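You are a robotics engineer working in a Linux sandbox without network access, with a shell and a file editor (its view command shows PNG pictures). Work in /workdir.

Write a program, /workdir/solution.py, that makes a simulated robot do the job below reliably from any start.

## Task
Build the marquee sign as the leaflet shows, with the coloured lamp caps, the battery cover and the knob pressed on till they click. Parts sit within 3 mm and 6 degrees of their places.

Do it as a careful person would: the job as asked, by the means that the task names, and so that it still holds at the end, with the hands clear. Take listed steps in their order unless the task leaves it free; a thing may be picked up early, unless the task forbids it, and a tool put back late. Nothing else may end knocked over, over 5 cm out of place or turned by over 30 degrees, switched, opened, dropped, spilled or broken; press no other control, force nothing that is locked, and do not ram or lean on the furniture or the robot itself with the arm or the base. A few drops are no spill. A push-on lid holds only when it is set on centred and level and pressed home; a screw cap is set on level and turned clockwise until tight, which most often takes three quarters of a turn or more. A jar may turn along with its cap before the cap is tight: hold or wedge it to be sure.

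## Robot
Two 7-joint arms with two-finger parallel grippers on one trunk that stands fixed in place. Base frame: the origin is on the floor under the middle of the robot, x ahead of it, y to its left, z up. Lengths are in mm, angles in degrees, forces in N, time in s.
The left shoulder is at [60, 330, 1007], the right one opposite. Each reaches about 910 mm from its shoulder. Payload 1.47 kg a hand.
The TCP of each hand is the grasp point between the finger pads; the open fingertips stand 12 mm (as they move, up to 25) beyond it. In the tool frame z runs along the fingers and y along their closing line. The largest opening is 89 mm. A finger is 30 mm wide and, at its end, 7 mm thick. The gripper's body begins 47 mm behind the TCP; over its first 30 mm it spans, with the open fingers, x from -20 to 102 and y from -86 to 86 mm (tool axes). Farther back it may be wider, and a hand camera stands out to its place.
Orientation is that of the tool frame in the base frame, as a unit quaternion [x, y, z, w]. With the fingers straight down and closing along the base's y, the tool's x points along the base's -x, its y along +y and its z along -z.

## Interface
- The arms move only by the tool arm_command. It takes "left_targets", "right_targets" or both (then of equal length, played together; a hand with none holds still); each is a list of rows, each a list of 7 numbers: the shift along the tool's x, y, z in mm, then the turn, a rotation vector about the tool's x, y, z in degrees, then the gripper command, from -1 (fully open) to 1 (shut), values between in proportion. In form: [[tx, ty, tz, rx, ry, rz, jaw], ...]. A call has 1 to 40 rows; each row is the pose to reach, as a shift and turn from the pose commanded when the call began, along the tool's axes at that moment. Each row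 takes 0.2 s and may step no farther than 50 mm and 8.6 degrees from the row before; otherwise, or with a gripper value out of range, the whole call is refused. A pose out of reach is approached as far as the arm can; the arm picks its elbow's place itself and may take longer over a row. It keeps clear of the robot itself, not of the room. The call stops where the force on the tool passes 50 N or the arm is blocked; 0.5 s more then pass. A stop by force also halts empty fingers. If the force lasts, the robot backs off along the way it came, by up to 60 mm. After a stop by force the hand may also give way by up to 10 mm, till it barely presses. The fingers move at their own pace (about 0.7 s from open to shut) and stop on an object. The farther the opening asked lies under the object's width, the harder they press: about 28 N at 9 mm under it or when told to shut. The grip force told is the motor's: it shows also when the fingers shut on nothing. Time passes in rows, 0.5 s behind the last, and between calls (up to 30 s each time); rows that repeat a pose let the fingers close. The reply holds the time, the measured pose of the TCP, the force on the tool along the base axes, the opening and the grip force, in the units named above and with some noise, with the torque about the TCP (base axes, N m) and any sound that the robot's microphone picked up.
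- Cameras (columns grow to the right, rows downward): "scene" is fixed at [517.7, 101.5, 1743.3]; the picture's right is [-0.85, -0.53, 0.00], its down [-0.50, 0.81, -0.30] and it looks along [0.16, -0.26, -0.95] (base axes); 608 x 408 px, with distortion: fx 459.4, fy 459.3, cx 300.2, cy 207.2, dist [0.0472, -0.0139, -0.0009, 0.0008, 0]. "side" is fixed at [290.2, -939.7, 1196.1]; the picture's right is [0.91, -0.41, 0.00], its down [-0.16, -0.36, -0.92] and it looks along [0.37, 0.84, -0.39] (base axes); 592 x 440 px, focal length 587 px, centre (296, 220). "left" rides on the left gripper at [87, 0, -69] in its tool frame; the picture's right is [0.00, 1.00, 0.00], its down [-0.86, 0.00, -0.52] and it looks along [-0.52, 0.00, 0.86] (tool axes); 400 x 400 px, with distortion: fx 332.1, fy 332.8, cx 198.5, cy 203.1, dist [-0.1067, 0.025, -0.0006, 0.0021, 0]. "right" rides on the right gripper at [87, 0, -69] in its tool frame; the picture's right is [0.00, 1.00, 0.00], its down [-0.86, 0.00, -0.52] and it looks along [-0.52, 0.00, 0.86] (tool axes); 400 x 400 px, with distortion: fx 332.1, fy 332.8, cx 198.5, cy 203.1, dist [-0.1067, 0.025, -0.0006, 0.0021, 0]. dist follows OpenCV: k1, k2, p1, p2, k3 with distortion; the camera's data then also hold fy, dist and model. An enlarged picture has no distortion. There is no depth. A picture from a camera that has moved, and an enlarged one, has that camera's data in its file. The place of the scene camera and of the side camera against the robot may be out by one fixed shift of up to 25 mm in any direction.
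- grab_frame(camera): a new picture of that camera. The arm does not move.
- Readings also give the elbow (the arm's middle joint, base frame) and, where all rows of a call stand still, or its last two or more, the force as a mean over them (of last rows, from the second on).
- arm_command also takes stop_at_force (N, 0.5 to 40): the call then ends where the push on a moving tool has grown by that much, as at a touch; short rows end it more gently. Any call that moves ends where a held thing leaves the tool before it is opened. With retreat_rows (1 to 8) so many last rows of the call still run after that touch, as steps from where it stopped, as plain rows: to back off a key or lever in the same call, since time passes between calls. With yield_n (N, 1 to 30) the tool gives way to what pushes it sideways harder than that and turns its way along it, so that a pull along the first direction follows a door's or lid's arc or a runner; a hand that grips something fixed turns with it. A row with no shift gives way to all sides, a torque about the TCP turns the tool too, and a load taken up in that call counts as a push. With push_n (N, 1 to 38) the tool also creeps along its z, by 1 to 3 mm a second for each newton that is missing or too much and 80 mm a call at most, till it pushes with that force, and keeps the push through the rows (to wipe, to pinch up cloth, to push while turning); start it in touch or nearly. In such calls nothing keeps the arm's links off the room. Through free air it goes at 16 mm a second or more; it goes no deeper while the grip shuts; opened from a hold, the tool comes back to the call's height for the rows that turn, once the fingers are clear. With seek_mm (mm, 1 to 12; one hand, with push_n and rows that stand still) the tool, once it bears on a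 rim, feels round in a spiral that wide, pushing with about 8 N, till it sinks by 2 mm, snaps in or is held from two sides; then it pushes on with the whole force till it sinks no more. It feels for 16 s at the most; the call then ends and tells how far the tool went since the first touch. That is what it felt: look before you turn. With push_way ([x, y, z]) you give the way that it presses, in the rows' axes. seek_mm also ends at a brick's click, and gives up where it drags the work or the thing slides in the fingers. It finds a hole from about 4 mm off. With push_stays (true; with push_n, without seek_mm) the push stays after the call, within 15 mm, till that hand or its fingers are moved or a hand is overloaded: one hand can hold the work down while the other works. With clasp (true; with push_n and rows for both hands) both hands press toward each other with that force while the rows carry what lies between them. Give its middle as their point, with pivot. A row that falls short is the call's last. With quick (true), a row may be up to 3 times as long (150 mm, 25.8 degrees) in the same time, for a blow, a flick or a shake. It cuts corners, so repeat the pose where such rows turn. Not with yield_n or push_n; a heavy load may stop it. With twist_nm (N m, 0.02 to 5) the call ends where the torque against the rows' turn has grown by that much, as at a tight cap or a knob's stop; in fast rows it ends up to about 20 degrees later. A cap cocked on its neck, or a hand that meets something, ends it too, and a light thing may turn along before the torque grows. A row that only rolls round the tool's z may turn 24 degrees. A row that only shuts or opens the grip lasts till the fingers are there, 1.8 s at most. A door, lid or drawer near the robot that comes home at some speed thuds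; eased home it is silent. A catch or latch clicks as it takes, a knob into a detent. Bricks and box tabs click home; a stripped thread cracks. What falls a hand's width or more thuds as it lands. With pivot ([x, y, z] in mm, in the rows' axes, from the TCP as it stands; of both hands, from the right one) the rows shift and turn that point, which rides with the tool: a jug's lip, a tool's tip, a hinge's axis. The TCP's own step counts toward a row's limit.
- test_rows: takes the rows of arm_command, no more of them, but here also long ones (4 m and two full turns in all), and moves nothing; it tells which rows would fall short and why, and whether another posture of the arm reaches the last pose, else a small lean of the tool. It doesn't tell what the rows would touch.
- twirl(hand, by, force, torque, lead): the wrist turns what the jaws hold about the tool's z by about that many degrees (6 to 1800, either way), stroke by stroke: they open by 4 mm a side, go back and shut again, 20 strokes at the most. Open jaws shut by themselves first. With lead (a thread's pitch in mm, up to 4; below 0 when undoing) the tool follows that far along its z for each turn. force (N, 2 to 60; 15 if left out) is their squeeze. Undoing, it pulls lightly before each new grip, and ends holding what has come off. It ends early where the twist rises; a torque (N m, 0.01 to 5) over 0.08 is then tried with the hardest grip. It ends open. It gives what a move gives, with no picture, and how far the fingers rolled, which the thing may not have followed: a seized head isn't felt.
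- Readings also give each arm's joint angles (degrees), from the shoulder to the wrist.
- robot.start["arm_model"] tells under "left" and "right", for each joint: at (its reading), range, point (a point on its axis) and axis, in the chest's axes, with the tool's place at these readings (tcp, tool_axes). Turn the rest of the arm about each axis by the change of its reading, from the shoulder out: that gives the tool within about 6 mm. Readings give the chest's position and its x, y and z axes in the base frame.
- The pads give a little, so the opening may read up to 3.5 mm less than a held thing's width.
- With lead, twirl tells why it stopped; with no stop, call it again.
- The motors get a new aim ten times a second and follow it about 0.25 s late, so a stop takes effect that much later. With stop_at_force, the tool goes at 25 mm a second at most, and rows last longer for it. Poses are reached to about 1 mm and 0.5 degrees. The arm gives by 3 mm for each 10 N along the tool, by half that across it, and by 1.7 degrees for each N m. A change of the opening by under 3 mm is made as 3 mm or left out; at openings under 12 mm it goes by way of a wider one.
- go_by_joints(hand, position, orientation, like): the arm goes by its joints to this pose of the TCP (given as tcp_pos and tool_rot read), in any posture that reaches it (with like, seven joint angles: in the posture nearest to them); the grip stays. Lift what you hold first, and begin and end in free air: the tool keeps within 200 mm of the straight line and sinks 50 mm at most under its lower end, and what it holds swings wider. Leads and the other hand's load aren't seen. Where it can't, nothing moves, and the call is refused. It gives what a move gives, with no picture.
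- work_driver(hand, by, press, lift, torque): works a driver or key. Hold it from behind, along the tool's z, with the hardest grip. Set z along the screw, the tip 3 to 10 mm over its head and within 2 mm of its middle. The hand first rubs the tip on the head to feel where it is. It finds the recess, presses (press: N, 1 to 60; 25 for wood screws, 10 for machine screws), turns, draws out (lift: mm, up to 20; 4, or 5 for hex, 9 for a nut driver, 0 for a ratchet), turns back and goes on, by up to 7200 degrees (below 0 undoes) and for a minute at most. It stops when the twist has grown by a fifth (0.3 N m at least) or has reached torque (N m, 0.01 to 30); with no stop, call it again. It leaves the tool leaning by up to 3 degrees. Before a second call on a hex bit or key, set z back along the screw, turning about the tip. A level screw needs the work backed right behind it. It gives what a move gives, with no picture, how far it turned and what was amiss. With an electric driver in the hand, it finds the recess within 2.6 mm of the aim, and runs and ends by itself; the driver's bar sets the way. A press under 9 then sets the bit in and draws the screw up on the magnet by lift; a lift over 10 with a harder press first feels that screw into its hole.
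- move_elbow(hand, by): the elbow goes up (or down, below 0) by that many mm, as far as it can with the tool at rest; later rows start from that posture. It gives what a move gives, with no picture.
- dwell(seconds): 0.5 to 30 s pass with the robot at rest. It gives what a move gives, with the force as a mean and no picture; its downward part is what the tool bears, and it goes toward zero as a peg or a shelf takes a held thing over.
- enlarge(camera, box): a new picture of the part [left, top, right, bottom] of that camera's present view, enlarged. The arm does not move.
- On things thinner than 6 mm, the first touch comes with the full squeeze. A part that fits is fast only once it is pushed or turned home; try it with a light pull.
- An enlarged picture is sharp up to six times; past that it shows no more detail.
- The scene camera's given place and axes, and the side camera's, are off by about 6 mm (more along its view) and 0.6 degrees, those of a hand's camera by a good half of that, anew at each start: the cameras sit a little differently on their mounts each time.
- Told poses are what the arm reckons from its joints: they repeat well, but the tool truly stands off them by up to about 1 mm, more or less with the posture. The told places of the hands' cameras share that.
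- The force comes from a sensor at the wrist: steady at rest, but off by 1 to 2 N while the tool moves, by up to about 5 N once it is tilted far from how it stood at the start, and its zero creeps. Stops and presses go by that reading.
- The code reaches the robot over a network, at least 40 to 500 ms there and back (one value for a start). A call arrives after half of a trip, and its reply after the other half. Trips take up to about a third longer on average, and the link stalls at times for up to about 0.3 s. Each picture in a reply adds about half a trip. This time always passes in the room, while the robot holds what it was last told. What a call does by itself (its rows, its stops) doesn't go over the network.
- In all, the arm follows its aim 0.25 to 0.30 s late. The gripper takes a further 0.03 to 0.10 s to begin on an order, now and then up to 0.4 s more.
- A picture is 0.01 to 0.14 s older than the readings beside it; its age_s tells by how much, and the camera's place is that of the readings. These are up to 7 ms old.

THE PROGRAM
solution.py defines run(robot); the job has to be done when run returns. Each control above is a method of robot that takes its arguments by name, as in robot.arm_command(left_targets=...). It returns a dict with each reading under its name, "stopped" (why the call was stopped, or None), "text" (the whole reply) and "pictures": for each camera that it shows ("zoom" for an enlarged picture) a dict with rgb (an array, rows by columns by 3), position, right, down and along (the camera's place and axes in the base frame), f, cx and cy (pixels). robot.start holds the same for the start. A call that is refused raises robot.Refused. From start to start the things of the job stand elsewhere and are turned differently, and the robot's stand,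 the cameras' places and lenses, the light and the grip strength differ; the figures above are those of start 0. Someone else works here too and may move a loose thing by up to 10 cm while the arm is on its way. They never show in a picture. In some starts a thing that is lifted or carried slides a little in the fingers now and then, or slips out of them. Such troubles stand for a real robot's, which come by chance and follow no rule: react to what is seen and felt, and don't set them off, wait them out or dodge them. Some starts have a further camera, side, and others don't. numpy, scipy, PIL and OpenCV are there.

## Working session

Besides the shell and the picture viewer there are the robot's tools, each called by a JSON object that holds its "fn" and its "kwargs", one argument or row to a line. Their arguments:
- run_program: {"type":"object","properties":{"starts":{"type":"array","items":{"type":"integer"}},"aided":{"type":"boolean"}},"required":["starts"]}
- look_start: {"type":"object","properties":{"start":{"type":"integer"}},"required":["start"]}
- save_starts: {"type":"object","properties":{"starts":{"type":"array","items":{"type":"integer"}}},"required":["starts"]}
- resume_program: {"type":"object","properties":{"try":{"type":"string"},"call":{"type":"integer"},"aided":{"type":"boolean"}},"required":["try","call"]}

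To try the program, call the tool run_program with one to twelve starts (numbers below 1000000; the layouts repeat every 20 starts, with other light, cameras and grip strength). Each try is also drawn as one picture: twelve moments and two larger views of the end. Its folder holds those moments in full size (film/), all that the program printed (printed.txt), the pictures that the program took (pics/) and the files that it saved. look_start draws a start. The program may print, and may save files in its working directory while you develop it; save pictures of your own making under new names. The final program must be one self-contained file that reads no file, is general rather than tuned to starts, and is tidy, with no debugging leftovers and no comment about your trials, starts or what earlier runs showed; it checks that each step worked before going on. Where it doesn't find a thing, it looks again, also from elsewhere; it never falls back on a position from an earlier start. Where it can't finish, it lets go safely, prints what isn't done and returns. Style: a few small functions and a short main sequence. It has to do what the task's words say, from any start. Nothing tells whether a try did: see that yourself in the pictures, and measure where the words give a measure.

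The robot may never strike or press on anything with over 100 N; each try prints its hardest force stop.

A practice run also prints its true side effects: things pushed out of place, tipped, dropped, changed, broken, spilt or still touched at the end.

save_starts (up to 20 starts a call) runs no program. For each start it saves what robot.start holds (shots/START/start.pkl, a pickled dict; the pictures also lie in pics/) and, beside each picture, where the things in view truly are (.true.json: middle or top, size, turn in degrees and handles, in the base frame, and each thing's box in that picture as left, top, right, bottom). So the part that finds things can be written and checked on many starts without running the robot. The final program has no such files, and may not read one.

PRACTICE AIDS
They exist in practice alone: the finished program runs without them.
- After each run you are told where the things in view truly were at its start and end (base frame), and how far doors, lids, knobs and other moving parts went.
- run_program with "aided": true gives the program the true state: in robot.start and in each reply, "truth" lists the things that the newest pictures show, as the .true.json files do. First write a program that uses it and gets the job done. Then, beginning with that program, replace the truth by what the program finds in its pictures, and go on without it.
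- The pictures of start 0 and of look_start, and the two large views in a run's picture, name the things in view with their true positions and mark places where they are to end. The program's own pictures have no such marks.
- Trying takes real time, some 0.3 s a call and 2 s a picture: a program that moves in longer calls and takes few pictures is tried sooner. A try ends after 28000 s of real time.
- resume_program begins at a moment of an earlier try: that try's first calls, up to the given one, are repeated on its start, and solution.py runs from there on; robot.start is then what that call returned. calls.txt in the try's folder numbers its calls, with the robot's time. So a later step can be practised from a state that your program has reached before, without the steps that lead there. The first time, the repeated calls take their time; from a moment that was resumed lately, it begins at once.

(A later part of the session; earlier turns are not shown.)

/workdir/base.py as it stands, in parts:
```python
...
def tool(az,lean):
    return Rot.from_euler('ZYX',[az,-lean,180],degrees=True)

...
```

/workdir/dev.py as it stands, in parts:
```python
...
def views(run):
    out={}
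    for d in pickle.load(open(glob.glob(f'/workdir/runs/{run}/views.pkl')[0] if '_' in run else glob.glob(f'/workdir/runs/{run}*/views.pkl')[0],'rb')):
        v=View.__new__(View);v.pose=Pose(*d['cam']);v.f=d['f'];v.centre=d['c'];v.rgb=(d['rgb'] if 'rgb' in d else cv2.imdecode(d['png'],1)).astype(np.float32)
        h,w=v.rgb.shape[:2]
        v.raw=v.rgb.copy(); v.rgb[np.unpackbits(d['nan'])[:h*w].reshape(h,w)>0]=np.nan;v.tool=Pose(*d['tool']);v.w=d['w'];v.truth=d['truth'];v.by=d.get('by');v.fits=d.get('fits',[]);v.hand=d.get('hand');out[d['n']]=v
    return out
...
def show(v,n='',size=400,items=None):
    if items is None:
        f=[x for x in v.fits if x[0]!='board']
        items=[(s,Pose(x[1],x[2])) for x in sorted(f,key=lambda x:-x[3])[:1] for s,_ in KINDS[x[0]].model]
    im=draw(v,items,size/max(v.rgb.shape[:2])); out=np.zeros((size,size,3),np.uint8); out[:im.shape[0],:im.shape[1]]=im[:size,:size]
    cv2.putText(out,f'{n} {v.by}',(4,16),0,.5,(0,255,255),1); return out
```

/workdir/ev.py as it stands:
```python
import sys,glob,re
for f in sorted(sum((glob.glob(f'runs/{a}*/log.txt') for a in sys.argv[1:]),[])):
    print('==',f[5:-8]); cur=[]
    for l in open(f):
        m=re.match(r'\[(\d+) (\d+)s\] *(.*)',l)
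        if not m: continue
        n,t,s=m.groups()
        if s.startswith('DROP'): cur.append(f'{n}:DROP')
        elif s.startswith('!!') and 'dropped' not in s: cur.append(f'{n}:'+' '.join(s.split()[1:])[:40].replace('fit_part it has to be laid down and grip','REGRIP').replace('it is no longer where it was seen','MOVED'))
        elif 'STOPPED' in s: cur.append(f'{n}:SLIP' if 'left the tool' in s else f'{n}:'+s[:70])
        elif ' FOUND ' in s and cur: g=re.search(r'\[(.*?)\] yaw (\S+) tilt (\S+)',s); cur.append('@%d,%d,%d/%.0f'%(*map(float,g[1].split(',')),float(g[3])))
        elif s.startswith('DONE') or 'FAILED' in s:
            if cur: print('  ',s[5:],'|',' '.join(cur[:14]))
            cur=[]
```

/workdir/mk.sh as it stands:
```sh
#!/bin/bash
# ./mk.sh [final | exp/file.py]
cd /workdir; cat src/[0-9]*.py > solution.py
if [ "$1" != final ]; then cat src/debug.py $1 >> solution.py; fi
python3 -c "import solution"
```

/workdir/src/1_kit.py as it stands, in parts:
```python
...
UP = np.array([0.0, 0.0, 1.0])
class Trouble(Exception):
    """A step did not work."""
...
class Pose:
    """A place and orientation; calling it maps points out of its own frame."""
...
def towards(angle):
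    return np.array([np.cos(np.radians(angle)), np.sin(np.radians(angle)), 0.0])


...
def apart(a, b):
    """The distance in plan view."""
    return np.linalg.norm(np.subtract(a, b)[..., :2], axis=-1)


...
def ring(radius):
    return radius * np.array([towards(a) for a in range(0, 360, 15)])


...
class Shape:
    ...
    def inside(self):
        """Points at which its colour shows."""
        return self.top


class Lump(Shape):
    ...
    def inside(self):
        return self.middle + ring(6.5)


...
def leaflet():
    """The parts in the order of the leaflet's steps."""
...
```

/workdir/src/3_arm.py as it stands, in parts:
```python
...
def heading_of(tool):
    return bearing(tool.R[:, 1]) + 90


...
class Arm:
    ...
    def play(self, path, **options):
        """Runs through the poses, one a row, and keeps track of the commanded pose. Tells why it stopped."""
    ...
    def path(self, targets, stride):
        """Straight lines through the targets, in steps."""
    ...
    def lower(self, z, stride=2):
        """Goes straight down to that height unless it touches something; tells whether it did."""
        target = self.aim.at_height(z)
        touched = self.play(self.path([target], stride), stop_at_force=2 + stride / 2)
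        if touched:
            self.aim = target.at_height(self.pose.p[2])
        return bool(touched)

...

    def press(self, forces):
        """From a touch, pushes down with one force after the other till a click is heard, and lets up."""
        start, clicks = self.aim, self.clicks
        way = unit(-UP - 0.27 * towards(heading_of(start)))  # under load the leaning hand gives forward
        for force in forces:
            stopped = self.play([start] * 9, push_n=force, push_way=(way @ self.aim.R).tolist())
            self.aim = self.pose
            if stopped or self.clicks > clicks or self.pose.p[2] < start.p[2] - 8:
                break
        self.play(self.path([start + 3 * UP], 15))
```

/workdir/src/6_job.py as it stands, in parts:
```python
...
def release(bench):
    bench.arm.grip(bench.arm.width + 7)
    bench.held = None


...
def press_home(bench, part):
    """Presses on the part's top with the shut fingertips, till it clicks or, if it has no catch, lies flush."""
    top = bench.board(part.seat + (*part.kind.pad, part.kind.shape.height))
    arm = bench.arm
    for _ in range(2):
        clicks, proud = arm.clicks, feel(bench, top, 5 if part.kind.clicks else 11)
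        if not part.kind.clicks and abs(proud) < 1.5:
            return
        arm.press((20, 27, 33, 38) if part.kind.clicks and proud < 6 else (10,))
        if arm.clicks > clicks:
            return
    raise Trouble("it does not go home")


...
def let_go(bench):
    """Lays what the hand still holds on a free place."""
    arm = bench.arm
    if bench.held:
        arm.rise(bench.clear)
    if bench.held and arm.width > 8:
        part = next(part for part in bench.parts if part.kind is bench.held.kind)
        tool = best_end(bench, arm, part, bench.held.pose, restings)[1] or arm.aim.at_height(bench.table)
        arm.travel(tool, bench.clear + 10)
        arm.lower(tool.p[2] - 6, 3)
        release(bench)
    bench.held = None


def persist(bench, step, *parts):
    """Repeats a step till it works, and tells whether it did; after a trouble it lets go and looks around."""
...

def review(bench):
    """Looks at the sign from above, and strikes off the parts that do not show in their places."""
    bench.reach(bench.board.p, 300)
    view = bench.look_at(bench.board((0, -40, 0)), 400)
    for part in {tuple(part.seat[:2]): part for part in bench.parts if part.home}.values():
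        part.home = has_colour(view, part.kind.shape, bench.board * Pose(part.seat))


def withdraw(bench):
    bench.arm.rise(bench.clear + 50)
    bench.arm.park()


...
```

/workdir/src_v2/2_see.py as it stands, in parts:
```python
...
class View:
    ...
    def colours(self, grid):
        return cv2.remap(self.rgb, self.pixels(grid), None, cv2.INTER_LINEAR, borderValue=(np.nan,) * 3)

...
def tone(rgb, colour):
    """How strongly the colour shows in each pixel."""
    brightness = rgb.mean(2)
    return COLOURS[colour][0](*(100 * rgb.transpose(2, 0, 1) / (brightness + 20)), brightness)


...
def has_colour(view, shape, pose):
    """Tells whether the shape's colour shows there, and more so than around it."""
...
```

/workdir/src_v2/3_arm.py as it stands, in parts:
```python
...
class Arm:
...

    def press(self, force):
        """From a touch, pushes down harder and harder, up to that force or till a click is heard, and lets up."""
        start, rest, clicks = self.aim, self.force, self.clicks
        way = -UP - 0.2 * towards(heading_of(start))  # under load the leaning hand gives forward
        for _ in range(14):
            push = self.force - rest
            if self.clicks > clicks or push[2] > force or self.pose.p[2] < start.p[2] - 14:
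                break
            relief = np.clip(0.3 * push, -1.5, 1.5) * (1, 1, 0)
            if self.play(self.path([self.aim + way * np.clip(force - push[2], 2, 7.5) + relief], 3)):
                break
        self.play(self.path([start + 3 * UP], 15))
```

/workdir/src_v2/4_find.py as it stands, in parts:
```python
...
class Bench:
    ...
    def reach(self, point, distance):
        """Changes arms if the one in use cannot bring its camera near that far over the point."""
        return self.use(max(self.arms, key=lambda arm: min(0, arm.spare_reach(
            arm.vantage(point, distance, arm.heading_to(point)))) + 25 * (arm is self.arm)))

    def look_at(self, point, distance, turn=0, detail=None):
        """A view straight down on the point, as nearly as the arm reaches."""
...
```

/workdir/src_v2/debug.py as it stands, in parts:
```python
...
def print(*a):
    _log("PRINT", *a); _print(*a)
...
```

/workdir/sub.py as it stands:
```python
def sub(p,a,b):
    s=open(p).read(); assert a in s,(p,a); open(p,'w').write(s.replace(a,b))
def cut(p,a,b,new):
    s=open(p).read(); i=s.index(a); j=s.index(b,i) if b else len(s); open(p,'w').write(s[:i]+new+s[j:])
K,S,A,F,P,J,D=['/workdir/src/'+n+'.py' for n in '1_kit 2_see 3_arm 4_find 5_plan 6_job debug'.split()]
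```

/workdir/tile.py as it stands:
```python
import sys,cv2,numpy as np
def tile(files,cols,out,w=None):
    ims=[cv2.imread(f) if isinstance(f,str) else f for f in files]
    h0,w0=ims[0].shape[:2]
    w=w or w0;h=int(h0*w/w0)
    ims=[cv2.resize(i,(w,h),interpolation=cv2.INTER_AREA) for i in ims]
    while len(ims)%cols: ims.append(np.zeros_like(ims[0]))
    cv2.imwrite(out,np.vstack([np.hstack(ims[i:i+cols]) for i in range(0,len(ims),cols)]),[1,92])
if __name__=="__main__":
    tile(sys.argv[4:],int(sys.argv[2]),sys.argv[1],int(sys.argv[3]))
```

```bash
cd /workdir && python3 ev.py 017; grep -h "press aim\|heard\|DONE" runs/017_start13/log.txt | cut -c1-130;  grep -v "survey\|locate\|righted" runs/017_start7/log.txt | sed -n '20,150p' | cut -c1-170
```

```text
== 017_start13
   yellow cap 1 | 97:STOPPED stopped in row 9 (left hand): the arm was blocked; the command
== 017_start7
   letter B | 44:pick MOVED @771,186,749/0
   yellow cap 2 | 127:STOPPED stopped in row 9 (left hand): the arm was blocked; the command
   yellow cap 3 | 158:STOPPED stopped in row 9 (left hand): the arm was blocked; the command
[69 126s] DONE letter B
[96 171s]    press aim [811.5, 2.0, 834.2] at [810.9, 2.1, 833.5] F [0.4, 0.5, 19.7] lean 32.8
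[97 174s]    heard snap [1.1, -0.3, 2.3]
[97 174s]    press aim [811.0, 2.6, 832.9] at [811.0, 2.6, 832.9] F [1.1, -0.3, 2.3] lean 32.0
[98 175s]    press aim [811.5, 2.0, 837.2] at [811.9, 2.5, 835.6] F [-0.1, 0.1, 0.2] lean 30.9
[98 175s] DONE yellow cap 1
[127 225s]    heard snap [-0.1, 0.1, 19.7]
[127 225s]    press aim [757.1, 2.6, 834.1] at [756.5, 2.4, 832.4] F [-0.1, 0.1, 19.7] lean 32.9
[128 226s]    press aim [757.1, 2.6, 837.1] at [757.3, 2.3, 832.4] F [4.2, -2.5, 14.5] lean 30.9
[128 226s] DONE yellow cap 2
[156 273s]    heard snap [1.0, -0.1, 19.5]
[156 273s]    press aim [784.6, -59.0, 834.2] at [783.9, -58.3, 832.5] F [1.0, -0.1, 19.5] lean 32.8
[157 274s]    press aim [784.6, -59.0, 837.2] at [784.7, -58.7, 832.4] F [3.0, -1.4, 15.3] lean 30.8
[157 274s] DONE yellow cap 3
[186 322s]    heard snap [-2.7, -1.2, 21.4]
[186 322s]    press aim [709.8, -345.7, 817.0] at [709.3, -345.3, 815.5] F [-2.7, -1.2, 21.4] lean 32.0
[187 323s]    press aim [709.8, -345.7, 820.0] at [709.7, -345.5, 815.5] F [-0.1, -1.0, 15.3] lean 31.2
[187 323s] DONE knob
[65 127s]    released [728.4, 8.9, 802.6] h -0 l 31 [50.0, 55.0, -28.0, 82.0, 12.0, 21.0, 27.0]
[69 135s]    touch feel [763.6, -24.5, 814.3] above aim 14.9 [0.1, -0.3, 0.5] 0.0
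[69 135s]    feel -0.1
[69 135s] DONE letter B
[74 142s] yellow cap 1 FOUND [627.4, -26.9, 749.5] yaw 4.6 tilt 0.0 [('yellow lam', 627.0, -30.0, 756.0, -90.0, 0)]
[74 142s]    plan seatings ('left', '[626.0, -26.1, 780.1] h -30 l 31', 32.4)
[77 148s]    fit pick yellow cap [627.4, -26.9, 749.5] yaw 3.6 tilt 0.0 ag 0.94 ev 42 d [-0.0, -0.0, 0.0] [('yellow lam', 627.0, -30.0, 756.0, -90.0, 0)]
[81 156s]    picked 23.5
[83 159s]    fit align yellow cap [784.4, 24.0, 823.6] yaw 9.9 tilt 0.2 ag 0.77 ev 26 d [0.7, 0.4, 0.0] [('yellow lam', 784.0, 20.0, 830.0, -85.0, 0)]
[83 159s]    fit align board [762.2, -176.4, 769.5] yaw -90.3 tilt 0.0 ag 0.88 ev 83 d [-0.8, 0.4, 0.0] 
[89 169s]    touch set_down [814.7, 9.7, 822.9] above aim 10.3 [0.8, 0.3, -0.3] 23.5
[92 175s]    touch set_down [814.8, 9.9, 818.0] above aim 5.4 [1.1, 0.8, 0.8] 23.5
[93 177s]    released [813.7, 9.3, 818.2] h -25 l 31 [26.0, 66.0, -6.0, 52.0, 11.0, 31.0, -7.0]
[97 184s]    touch feel [816.3, 8.9, 840.2] above aim 10.4 [-0.5, 0.1, 0.4] 0.0
[97 184s]    feel 1.4
[98 187s]    heard snap [-0.1, 0.4, 19.2]
[98 187s]    press aim [816.0, 8.7, 840.2] at [815.0, 9.3, 838.3] F [-0.1, 0.4, 19.2] lean 32.6
[99 188s]    press aim [816.0, 8.7, 843.2] at [815.8, 9.0, 838.3] F [2.0, -0.3, 15.4] lean 30.7
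[99 188s] DONE yellow cap 1
[105 196s] yellow cap 2 FOUND [571.4, 3.2, 749.5] yaw 10.9 tilt 0.0 [('yellow lam', 571.0, 0.0, 756.0, -90.0, 0)]
[105 196s]    plan seatings ('left', '[570.0, 4.0, 780.1] h -30 l 31', 32.4)
[108 202s]    fit pick yellow cap [571.4, 3.0, 749.5] yaw 13.3 tilt 0.0 ag 0.92 ev 40 d [-0.0, -0.2, 0.0] [('yellow lam', 571.0, 0.0, 756.0, -90.0, 0)]
[112 210s]    picked 23.5
[114 212s]    fit align yellow cap [729.9, 21.9, 823.5] yaw 19.8 tilt 0.3 ag 0.81 ev 30 d [0.6, 0.5, 0.0] [('yellow lam', 729.0, 18.0, 830.0, -81.0, 0)]
[114 212s]    fit align board [762.2, -176.7, 769.5] yaw -90.3 tilt 0.0 ag 0.87 ev 137 d [-0.1, -0.3, 0.0] 
[117 219s]    touch set_down [761.6, 9.4, 823.6] above aim 10.7 [0.2, 0.4, 0.4] 23.5
[120 226s]    touch set_down [761.5, 9.7, 818.3] above aim 5.4 [2.0, 1.9, 0.5] 23.5
[121 227s]    released [760.9, 8.9, 817.9] h -21 l 31 [32.0, 54.0, -10.0, 76.0, 11.0, 20.0, -1.0]
[125 234s]    touch feel [763.4, 8.7, 839.9] above aim 10.1 [-0.8, 0.1, 0.6] 0.0
[125 234s]    feel 1.1
[126 237s]    press aim [763.2, 8.8, 839.9] at [763.1, 8.9, 839.1] F [-0.8, 1.0, 20.8] lean 32.7
[127 240s]    heard snap [-1.1, 0.5, 2.3]
[127 240s]    STOPPED stopped in row 9 (left hand): the arm was blocked; the commanded pose is now the measured one [762.4, 5.2, 832.9]
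[127 240s]    press aim [762.8, 9.4, 838.6] at [762.8, 9.4, 838.6] F [-1.1, 0.5, 2.3] lean 31.8
[128 242s]    press aim [763.2, 8.8, 842.9] at [763.5, 8.3, 841.1] F [-0.2, 0.0, 0.1] lean 31.0
[128 242s] DONE yellow cap 2
[133 248s] yellow cap 3 FOUND [627.1, -207.0, 749.5] yaw -1.0 tilt 0.0 [('yellow lam', 627.0, -210.0, 756.0, -90.0, 0)]
[133 248s]    plan seatings ('left', '[625.9, -206.0, 780.1] h -40 l 31', 32.4)
[136 254s]    fit pick yellow cap [627.2, -207.3, 749.5] yaw -4.1 tilt 0.0 ag 0.90 ev 38 d [0.1, -0.3, 0.0] [('yellow lam', 627.0, -210.0, 756.0, -90.0, 0)]
[140 263s]    picked 24.1
[142 266s]    fit align yellow cap [760.1, -36.5, 823.6] yaw 9.6 tilt 0.3 ag 0.96 ev 44 d [0.5, 0.5, 0.0] [('yellow lam', 760.0, -40.0, 831.0, -80.0, 0)]
[142 266s]    fit align board [762.3, -176.5, 769.5] yaw -90.3 tilt 0.0 ag 0.86 ev 158 d [0.2, 0.2, 0.0] 
[148 276s]    touch set_down [789.9, -52.3, 823.4] above aim 10.5 [-0.1, 0.5, 0.6] 24.1
[151 283s]    touch set_down [789.9, -51.8, 818.0] above aim 5.1 [0.7, 1.3, 0.1] 24.1
[152 284s]    released [789.1, -52.4, 818.2] h -29 l 31 [30.0, 68.0, -4.0, 48.0, 8.0, 33.0, -5.0]
[156 291s]    touch feel [791.2, -53.1, 840.1] above aim 10.3 [-0.7, 0.0, 0.8] 0.0
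[156 291s]    feel 1.3
[157 294s]    press aim [791.0, -52.9, 840.1] at [790.2, -52.5, 839.2] F [-0.1, 0.6, 19.9] lean 32.8
[158 297s]    heard snap [-0.1, 0.0, 1.0]
[158 297s]    STOPPED stopped in row 9 (left hand): the arm was blocked; the commanded pose is now the measured one [790.2, -56.5, 833.0]
[158 297s]    press aim [790.6, -52.3, 838.7] at [790.6, -52.3, 838.7] F [-0.1, 0.0, 1.0] lean 32.0
[159 298s]    press aim [791.0, -52.9, 843.1] at [791.3, -53.1, 841.4] F [-0.2, -0.1, 0.4] lean 30.7
[159 298s] DONE yellow cap 3
[175 326s] knob FOUND [564.3, -296.4, 743.8] yaw 20.0 tilt 26.1 [('yellow lam', 571.0, -300.0, 756.0, -90.0, 0)]
[175 326s]    plan restings ('right', '[566.7, -296.8, 780.1] h -11 l 31', 36.8)
[178 331s]    fit pick knob [564.4, -294.5, 743.8] yaw 9.6 tilt 26.1 ag 0.47 ev -6 d [0.1, 1.9, 0.0] [('yellow lam', 571.0, -300.0, 756.0, -90.0, 0)]
[182 340s]    picked 23.5
[182 340s]   !! fit_part it has to be laid down and gripped anew
[186 352s]    released [565.8, -0.4, 784.0] h 33 l 42 [65.0, 46.0, -47.0, 122.0, -48.0, -35.0, 63.0]
[203 376s] knob FOUND [569.4, -111.7, 745.7] yaw 0.7 tilt 21.6 [('yellow lam', 571.0, -120.0, 756.0, -90.0, 0)]
[203 376s]    plan restings ('left', '[570.3, -113.3, 780.1] h -62 l 31', 36.8)
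[208 391s]    fit pick knob [568.0, -112.9, 745.7] yaw 12.1 tilt 21.6 ag 0.46 ev -8 d [-1.4, -1.2, 0.0] [('yellow lam', 571.0, -120.0, 756.0, -90.0, 0)]
[213 401s]    picked 23.5
[213 401s]   !! fit_part it has to be laid down and gripped anew
[216 410s]    touch let_go [565.7, 6.7, 802.4] above aim 22.1 [-0.6, -0.1, 0.6] 23.5
[217 412s]    heard thud [-0.5, -0.1, 0.3]
[217 412s]    released [565.4, 7.4, 802.5] h -33 l 42 [19.0, 34.0, 21.0, 128.0, 27.0, -26.0, -29.0]
[218 413s]    heard thud [-0.2, -0.1, 0.1]
[230 430s] knob FOUND [575.5, 4.7, 743.1] yaw 2.9 tilt 16.6 [('yellow lam', 578.0, -1.0, 756.0, -48.0, 0)]
[230 430s]    plan restings ('left', '[576.4, 4.1, 780.1] h -35 l 31', 36.8)
[233 436s]    fit pick knob [575.4, 5.1, 743.1] yaw -2.8 tilt 16.6 ag 0.73 ev 44 d [-0.1, 0.4, 0.0] [('yellow lam', 578.0, -1.0, 756.0, -48.0, 0)]
[237 444s]    picked 23.2
[237 444s]   !! fit_part it has to be laid down and gripped anew
[241 455s]    released [570.9, 3.2, 784.6] h -33 l 31 [40.0, 33.0, -1.0, 120.0, 41.0, -4.0, -35.0]
[248 464s] knob FOUND [578.5, -2.2, 743.8] yaw 25.5 tilt 24.0 [('yellow lam', 573.0, -2.0, 756.0, -48.0, 0)]
[248 464s]    plan restings ('left', '[570.5, 4.8, 779.3] h -41 l 42', 36.9)
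[251 470s]    fit pick knob [579.0, -0.3, 743.8] yaw 38.9 tilt 24.0 ag 0.53 ev 6 d [0.5, 1.9, 0.0] [('yellow lam', 573.0, -2.0, 756.0, -48.0, 0)]
[255 479s]    picked 23.5
[255 479s]   !! fit_part it has to be laid down and gripped anew
[259 490s]    released [570.0, 4.1, 782.9] h -33 l 31 [42.0, 33.0, -3.0, 118.0, 50.0, -3.0, -43.0]
[272 508s] knob FOUND [565.2, 7.3, 744.3] yaw 30.8 tilt 22.4 [('yellow lam', 570.0, 1.0, 756.0, -42.0, 0)]
[272 508s]    plan restings ('left', '[566.8, 6.3, 780.1] h -31 l 31', 36.8)
[275 514s]    fit pick knob [564.9, 6.9, 744.3] yaw 39.1 tilt 22.4 ag 0.46 ev -8 d [-0.3, -0.4, 0.0] [('yellow lam', 570.0, 1.0, 756.0, -42.0, 0)]
[279 522s]    picked 23.5
[279 522s]   !! fit_part it has to be laid down and gripped anew
[283 534s]    released [565.9, 6.4, 782.1] h -33 l 42 [3.0, 45.0, 43.0, 123.0, 45.0, -34.0, -57.0]
[290 544s] knob FOUND [580.7, -2.2, 743.7] yaw 10.0 tilt 22.1 [('yellow lam', 575.0, -2.0, 756.0, -35.0, 0)]
[290 544s]    plan restings ('left', '[572.1, 3.5, 779.3] h -34 l 42', 36.8)
[293 550s]    fit pick knob [580.5, -1.6, 743.7] yaw 15.3 tilt 22.1 ag 0.58 ev 16 d [-0.2, 0.6, 0.0] [('yellow lam', 575.0, -2.0, 756.0, -35.0, 0)]
[297 558s]    picked 24.1
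[297 558s]   !! fit_part it has to be laid down and gripped anew
[301 570s]    released [569.9, 4.0, 783.6] h -33 l 31 [49.0, 34.0, -9.0, 116.0, 66.0, 0.0, -56.0]
[314 588s] knob FOUND [573.2, -0.6, 743.0] yaw 10.8 tilt 19.0 [('yellow lam', 569.0, -1.0, 756.0, -35.0, 0)]
[314 588s]    plan restings ('left', '[566.2, 6.4, 779.3] h -45 l 42', 36.8)
[317 594s]    fit pick knob [573.0, -0.6, 743.0] yaw 8.3 tilt 19.0 ag 0.56 ev 12 d [-0.2, 0.1, 0.0] [('yellow lam', 569.0, -1.0, 756.0, -35.0, 0)]
[321 602s]    picked 23.5
[321 602s]   !! fit_part it has to be laid down and gripped anew
[325 613s]    released [569.7, 4.4, 783.5] h -33 l 31 [44.0, 33.0, -5.0, 117.0, 56.0, -2.0, -48.0]
[332 623s] knob FOUND [564.4, 7.5, 743.8] yaw 25.7 tilt 22.3 [('yellow lam', 569.0, 1.0, 756.0, -23.0, 0)]
[332 623s]    plan restings ('left', '[566.0, 6.3, 780.1] h -38 l 31', 36.8)
[335 629s]    fit pick knob [564.6, 8.4, 743.8] yaw 24.2 tilt 22.3 ag 0.54 ev 8 d [0.2, 0.9, 0.0] [('yellow lam', 569.0, 1.0, 756.0, -23.0, 0)]
[339 638s]    picked 23.2
[339 638s]   !! fit_part it has to be laid down and gripped anew
[343 649s]    released [565.6, 6.5, 782.2] h -33 l 42 [11.0, 40.0, 31.0, 126.0, 34.0, -30.0, -42.0]
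[350 659s] knob FOUND [568.4, 3.4, 744.3] yaw 19.3 tilt 23.9 [('yellow lam', 572.0, -4.0, 756.0, -23.0, 0)]
[350 659s]    plan restings ('left', '[569.9, 1.9, 780.1] h -44 l 31', 36.8)
[353 664s]    fit pick knob [567.6, 2.9, 744.3] yaw 29.4 tilt 23.9 ag 0.62 ev 24 d [-0.7, -0.5, 0.0] [('yellow lam', 572.0, -4.0, 756.0, -23.0, 0)]
[357 673s]    picked 23.5
[357 673s]   !! fit_part it has to be laid down and gripped anew
[361 684s]    released [621.7, -23.8, 783.2] h -32 l 42 [16.0, 47.0, 30.0, 106.0, 54.0, -23.0, -63.0]
[368 694s] knob FOUND [624.7, -26.4, 744.7] yaw 25.9 tilt 24.9 [('yellow lam', 629.0, -34.0, 756.0, -29.0, 0)]
[368 694s]    plan restings ('left', '[626.4, -28.0, 780.1] h -42 l 31', 36.9)
[371 700s]    fit pick knob [624.0, -27.2, 744.7] yaw 39.2 tilt 24.9 ag 0.45 ev -10 d [-0.7, -0.7, 0.0] [('yellow lam', 629.0, -34.0, 756.0, -29.0, 0)]
[371 700s]   !! pick it is no longer where it was seen
[371 700s] PRINT Giving up: it is no longer where it was seen
[375 708s] PRINT Not fitted: yellow cap 2, knob
[375 708s] wall 1458 from 17:05:05 cpu 22 views 91
```

```bash
cd /workdir && grep "feel" runs/017_start13/log.txt | tail -8 | cut -c1-120; cat > solution.py <<'EOF'
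import numpy as np
from scipy.spatial.transform import Rotation
def run(robot):
    s=robot.start; R=Rotation.from_quat(s["left_tool_rot"]).as_matrix(); p0=np.array(s["left_tcp_pos"]); q0=np.array(s["left_joint angles"])
    f=R[:,2]*(1,1,0); f/=np.linalg.norm(f); A=np.array([f,np.cross([0,0,1],f),[0,0,1]])
    aim=[p0,R]
    def go(p,n=3):
        d=(p-aim[0])@aim[1]; rv=Rotation.from_matrix(aim[1].T@R).as_rotvec(degrees=True)
        r=robot.arm_command(left_targets=[np.r_[d*k/n,rv*k/n,1].tolist() for k in range(1,n+1)])
        aim[:]=[np.array(r["left_tcp_pos"]),Rotation.from_quat(r["left_tool_rot"]).as_matrix()] if r["stopped"] else [p,R]
        return r
    for t in (0.27,0.17,0.1,0.03):
        print("t",t)
        for k in range(1,11):
            r=go(p0+5*k*(-A[2]-t*f))
            if k>2: print(" ",5*k,(A@r["left_contact_force"]).round(1),(A@(r["left_tcp_pos"]-p0)).round(1),(r["left_joint angles"]-q0).round(1),r.get("heard") or "",(r["stopped"] or "")[:60])
            if r["stopped"] or r["left_contact_force"][2]>37: break
        go(p0+[0,0,3]); go(p0)
EOF
python3 - <<'EOF'
from dev import *
import tile
V=views('017_start7'); n=max(V); v=V[n]
s=pickle.load(open('runs/017_start7/states.pkl','rb'))[-1]; b=Pose(*s['board'])
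P=leaflet()
for p in P[3:6]:
    sh,pose=p.kind.shape,b*Pose(p.seat)
    inner, outer = (v.colours(pose(points)[None]) for points in (sh.inside(), sh.middle + ring(sh.radius + 8)))
    rgb=np.nanmedian(inner,1,keepdims=True)
    print(p.name,rgb,cv2.cvtColor(rgb, cv2.COLOR_RGB2HSV),tone(rgb,'yellow'),np.nanpercentile(tone(outer,'yellow'),70),np.isnan(inner).mean(),np.isnan(outer).mean())
tile.tile([show(v,n,700,[(p.kind.shape,b*Pose(p.seat)) for p in P[3:6]])],1,'v/a.jpg')
EOF
```

```text
[95 169s]    touch feel [811.9, 1.7, 834.2] above aim 10.2 [0.2, 0.2, 0.9] 0.0
[95 169s]    feel 1.2
[126 222s]    touch feel [757.1, 2.0, 834.1] above aim 10.1 [0.2, -0.2, 1.9] 0.0
[126 222s]    feel 1.1
[155 271s]    touch feel [785.1, -59.2, 834.2] above aim 10.2 [-0.1, -0.3, 1.8] 0.0
[155 271s]    feel 1.2
[185 319s]    touch feel [709.6, -345.3, 817.0] above aim 11.0 [0.6, -1.2, 1.9] 0.0
[185 319s]    feel 2.0
yellow cap 1 [[[232.59 204.27  93.96]]] [[[ 47.74   0.6  232.59]]] [[41.49]] 5.063588 0.0 0.0
yellow cap 2 [[[nan nan nan]]] [[[nan nan nan]]] [[nan]] 2.9462793 1.0 0.5833333333333334
yellow cap 3 [[[228.42 200.82  93.16]]] [[[ 47.76   0.59 228.42]]] [[40.97]] -0.7021129 0.0 0.0<stdin>:9: RuntimeWarning: All-NaN slice encountered
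```

{"fn": "resume_program", "kwargs": {
  "try": "017_start13",
  "call": 95,
  "aided": true
}}

```text
start 13: the program ran to its end; ended at 229 s after 40 calls; force stops 0; side effects: none; picture: runs/018_start13/film.png
truly, at the start (base frame, mm): walnut back board middle [763.0, -180.0, 766.0], turned -90.0 degrees; letter b middle [795.0, 119.0, 752.0], turned -90.0 degrees; letter a middle [627.0, 120.0, 752.0], turned -90.0 degrees; letter r middle [795.0, -484.0, 752.0], turned -90.0 degrees; battery pack middle [660.0, -445.0, 753.0], turned -90.0 degrees; yellow lamp cap middle [571.0, 0.0, 756.0], turned -90.0 degrees; yellow lamp cap middle [571.0, -300.0, 756.0], turned -90.0 degrees; yellow lamp cap middle [627.0, -210.0, 756.0], turned -90.0 degrees; yellow lamp cap middle [571.0, -120.0, 756.0], turned -90.0 degrees; yellow lamp cap middle [627.0, -30.0, 756.0], turned -90.0 degrees; green lamp cap middle [627.0, -330.0, 756.0], turned -90.0 degrees; green lamp cap middle [571.0, -240.0, 756.0], turned -90.0 degrees; green lamp cap middle [627.0, -150.0, 756.0], turned -90.0 degrees; green lamp cap middle [571.0, -60.0, 756.0], turned -90.0 degrees; blue lamp cap middle [571.0, -360.0, 756.0], turned -90.0 degrees; blue lamp cap middle [627.0, -270.0, 756.0], turned -90.0 degrees
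truly, at the end (base frame, mm): walnut back board middle [760.0, -179.0, 766.0], turned -89.0 degrees; letter b middle [758.0, -27.0, 772.0], turned -89.0 degrees; letter a middle [627.0, 120.0, 752.0], turned -90.0 degrees; letter r middle [795.0, -484.0, 752.0], turned -90.0 degrees; battery pack middle [660.0, -445.0, 753.0], turned -90.0 degrees; yellow lamp cap middle [571.0, 0.0, 756.0], turned -90.0 degrees; yellow lamp cap middle [571.0, -300.0, 756.0], turned -90.0 degrees; yellow lamp cap middle [627.0, -210.0, 756.0], turned -90.0 degrees; yellow lamp cap middle [571.0, -120.0, 756.0], turned -90.0 degrees; yellow lamp cap middle [810.0, 7.0, 793.0], turned -87.0 degrees; green lamp cap middle [627.0, -330.0, 756.0], turned -90.0 degrees; green lamp cap middle [571.0, -240.0, 756.0], turned -90.0 degrees; green lamp cap middle [627.0, -150.0, 756.0], turned -90.0 degrees; green lamp cap middle [571.0, -60.0, 756.0], turned -90.0 degrees; blue lamp cap middle [571.0, -360.0, 756.0], turned -90.0 degrees; blue lamp cap middle [627.0, -270.0, 756.0], turned -90.0 degrees
t 0.27
  15 [-0.1 -0.2 13.4] [-0.9  0.1 -0.6] [-0.1 -0.9  0.3  2.3  0.1 -2.4 -0.3]  
  20 [ 0.3  0.3 16.5] [-1.3 -0.1 -0.7] [-0.1 -1.3  0.3  3.4  0.2 -3.5 -0.3]  
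  25 [ 0.4  0.6 19.8] [-1.1 -0.4 -0.6] [ 0.  -1.5  0.2  4.   0.2 -4.2 -0.3]  
  30 [-0.1  0.7 24.1] [-1.1 -0.4 -0.7] [ 0.  -1.6  0.2  4.5  0.2 -4.9 -0.3]  
  35 [-0.7 -0.1  2.7] [-0.8  0.1 -1. ] [ 0.  -1.9  0.3  5.1  0.  -5.6 -0.3] snap stopped in row 3 (left hand): the arm was blocked; the comma
t 0.17
  15 [-1.6 -0.1 13.2] [-0.5  0.4 -1.4] [-0.1 -0.4  0.2  1.6 -0.2 -1.8  0. ]  
  20 [-4.5 -0.  17.3] [-0.4  0.5 -1.4] [-0.1 -0.4  0.2  1.7 -0.2 -2.  -0.1]  
  25 [-5.2  0.2 21.7] [-0.5  0.4 -1.5] [-0.1 -0.6  0.2  2.3 -0.2 -2.7 -0.1]  
  30 [-6.7  0.5 25.8] [-0.6  0.5 -1.6] [-0.1 -0.8  0.2  2.9 -0.2 -3.4 -0.1]  
  35 [-8.3  0.7 29.8] [-0.7  0.5 -1.6] [-0.1 -1.   0.2  3.4 -0.2 -4.  -0.1]  
  40 [-0.1  0.2  2.8] [-0.   0.6 -0.9] [-0.1 -1.4  0.3  4.  -0.4 -4.6 -0.1]  stopped in row 3 (left hand): the arm was blocked; the comma
t 0.1
  15 [-4.7  0.6 14.7] [-0.   0.3 -1.4] [-0.1 -0.2  0.1  1.2 -0.7 -1.6  0.2]  
  20 [-8.4  0.7 19.6] [-0.   0.3 -1.5] [-0.1 -0.2  0.1  1.3 -0.7 -1.8  0.3]  
  25 [-10.1   0.8  24.1] [-0.   0.3 -1.5] [ 0.  -0.4  0.1  1.8 -0.7 -2.4  0.3]  
  30 [-13.7   1.   29. ] [-0.2  0.4 -1.8] [ 0.  -0.4  0.1  1.8 -0.7 -2.6  0.3]  
  35 [-14.1   0.4  33.1] [-0.1  0.5 -1.8] [-0.2 -0.5  0.3  2.3 -0.6 -3.2  0.1]  
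  40 [-2.3 -0.1  4.7] [ 0.1  0.5 -1.4] [-0.2 -0.8  0.4  2.7 -0.7 -3.3  0.1]  stopped in row 3 (left hand): the arm was blocked; the comma
t 0.03
  15 [-2.7  0.5 12.9] [ 3.2  0.6 -2. ] [-0.4  0.8  0.6 -0.5 -0.7 -1.2  0.2]  
  20 [-3.9  0.7 16.8] [ 3.5  0.4 -2.4] [-0.4  0.8  0.6 -0.1 -0.7 -1.8  0.2]  
  25 [-4.   0.1 20.7] [ 4.2  0.7 -2.8] [-0.5  0.8  0.7  0.  -0.7 -2.4  0.1]  
  30 [-1.2  0.1 23.3] [ 5.5  0.9 -3. ] [-0.5  1.1  0.7 -0.2 -0.7 -2.9  0.1]  
  35 [ 9.6  0.1 19.9] [ 9.4  0.6 -9.4] [-0.6  2.5  0.8 -1.4 -0.7 -3.8  0.1]  
  40 [10.7  0.3 22.8] [  9.8   0.4 -10.7] [-0.5  2.7  0.8 -1.2 -0.7 -4.3  0.1]  
  45 [ 1.5 -0.4  2.1] [ 11.4   0.5 -12.7] [-0.6  3.1  0.8 -1.7 -0.8 -4.5  0.2]  stopped in row 3 (left hand): the arm was blocked; the comma
```

View /workdir/v/a.jpg

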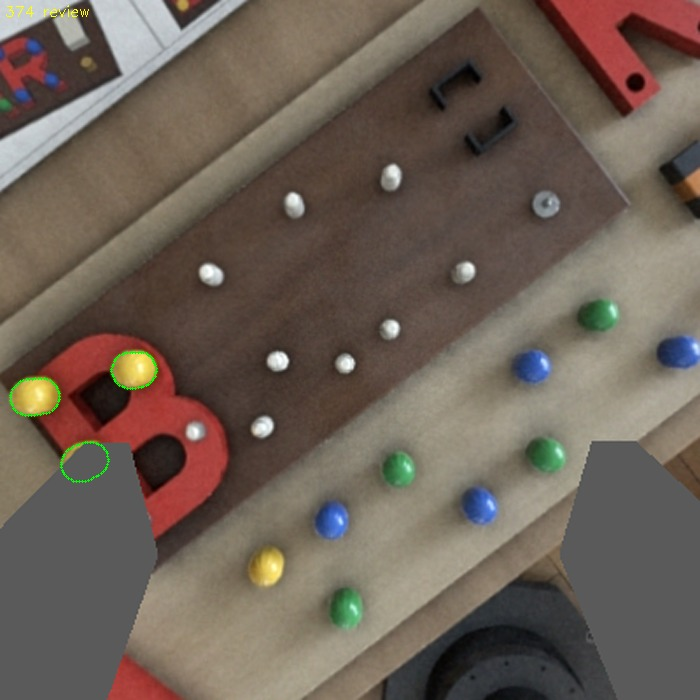

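```bash
cd /workdir && cat > e.py <<'EOF'
from sub import *
cut(A,'    def press(self, forces):',None,'''    def press(self, force):
        """From a touch, pushes down harder and harder, up to that force or till a click is heard, and lets up."""
        start, rest, clicks = self.aim, self.force, self.clicks
        forward = towards(heading_of(start))
        way = -UP - 0.2 * forward  # under load the leaning hand gives forward
        for _ in range(14):
            push = self.force - rest
            if self.clicks > clicks or push[2] > force or self.pose.p[2] < start.p[2] - 14:
                break
            relief = np.clip(0.3 * (push + 0.18 * push[2] * forward), -1.5, 1.5) * (1, 1, 0)
            if self.play(self.path([self.aim + way * np.clip(force - push[2], 2, 6.7) + relief], 3)):
                break
        self.play(self.path([start + 3 * UP], 15))


''')
sub(J,'arm.press((20, 27, 33, 38) if part.kind.clicks and proud < 6 else (10,))','arm.press(38 if part.kind.clicks and proud < 6 else 10)')
sub(J,'''        arm.lower(tool.p[2] - 6, 3)
        release(bench)
''','''        arm.lower(tool.p[2] - 6, 3)
        if arm.pose.p[2] > tool.p[2] + 12 and part.kind.small and len(bench.clearings) > 1:
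            bench.clearings = sorted(bench.clearings, key=lambda place: apart(place, tool.p))[1:]
            raise Trouble("the place to lay it down is taken")
        release(bench)
''')
cut(J,'def review(','def withdraw(','''def review(bench):
    """Looks at both halves of the sign from above, and strikes off the parts that do not show in their places."""
    bench.reach(bench.board.p, 300)
    views = [bench.look_at(bench.board((x, -50, 0)), 380) for x in (90, -110)]
    for part in {tuple(part.seat[:2]): part for part in bench.parts if part.home}.values():
        part.home = any(has_colour(view, part.kind.shape, bench.board * Pose(part.seat)) for view in views)


''')
EOF
python3 e.py && ./mk.sh final && awk 'length>120{print FILENAME": "FNR": "length}' solution.py; python3 -m pyflakes solution.py 2>&1 | head; ./mk.sh
```

```text
python3.13: No module named pyflakes
```

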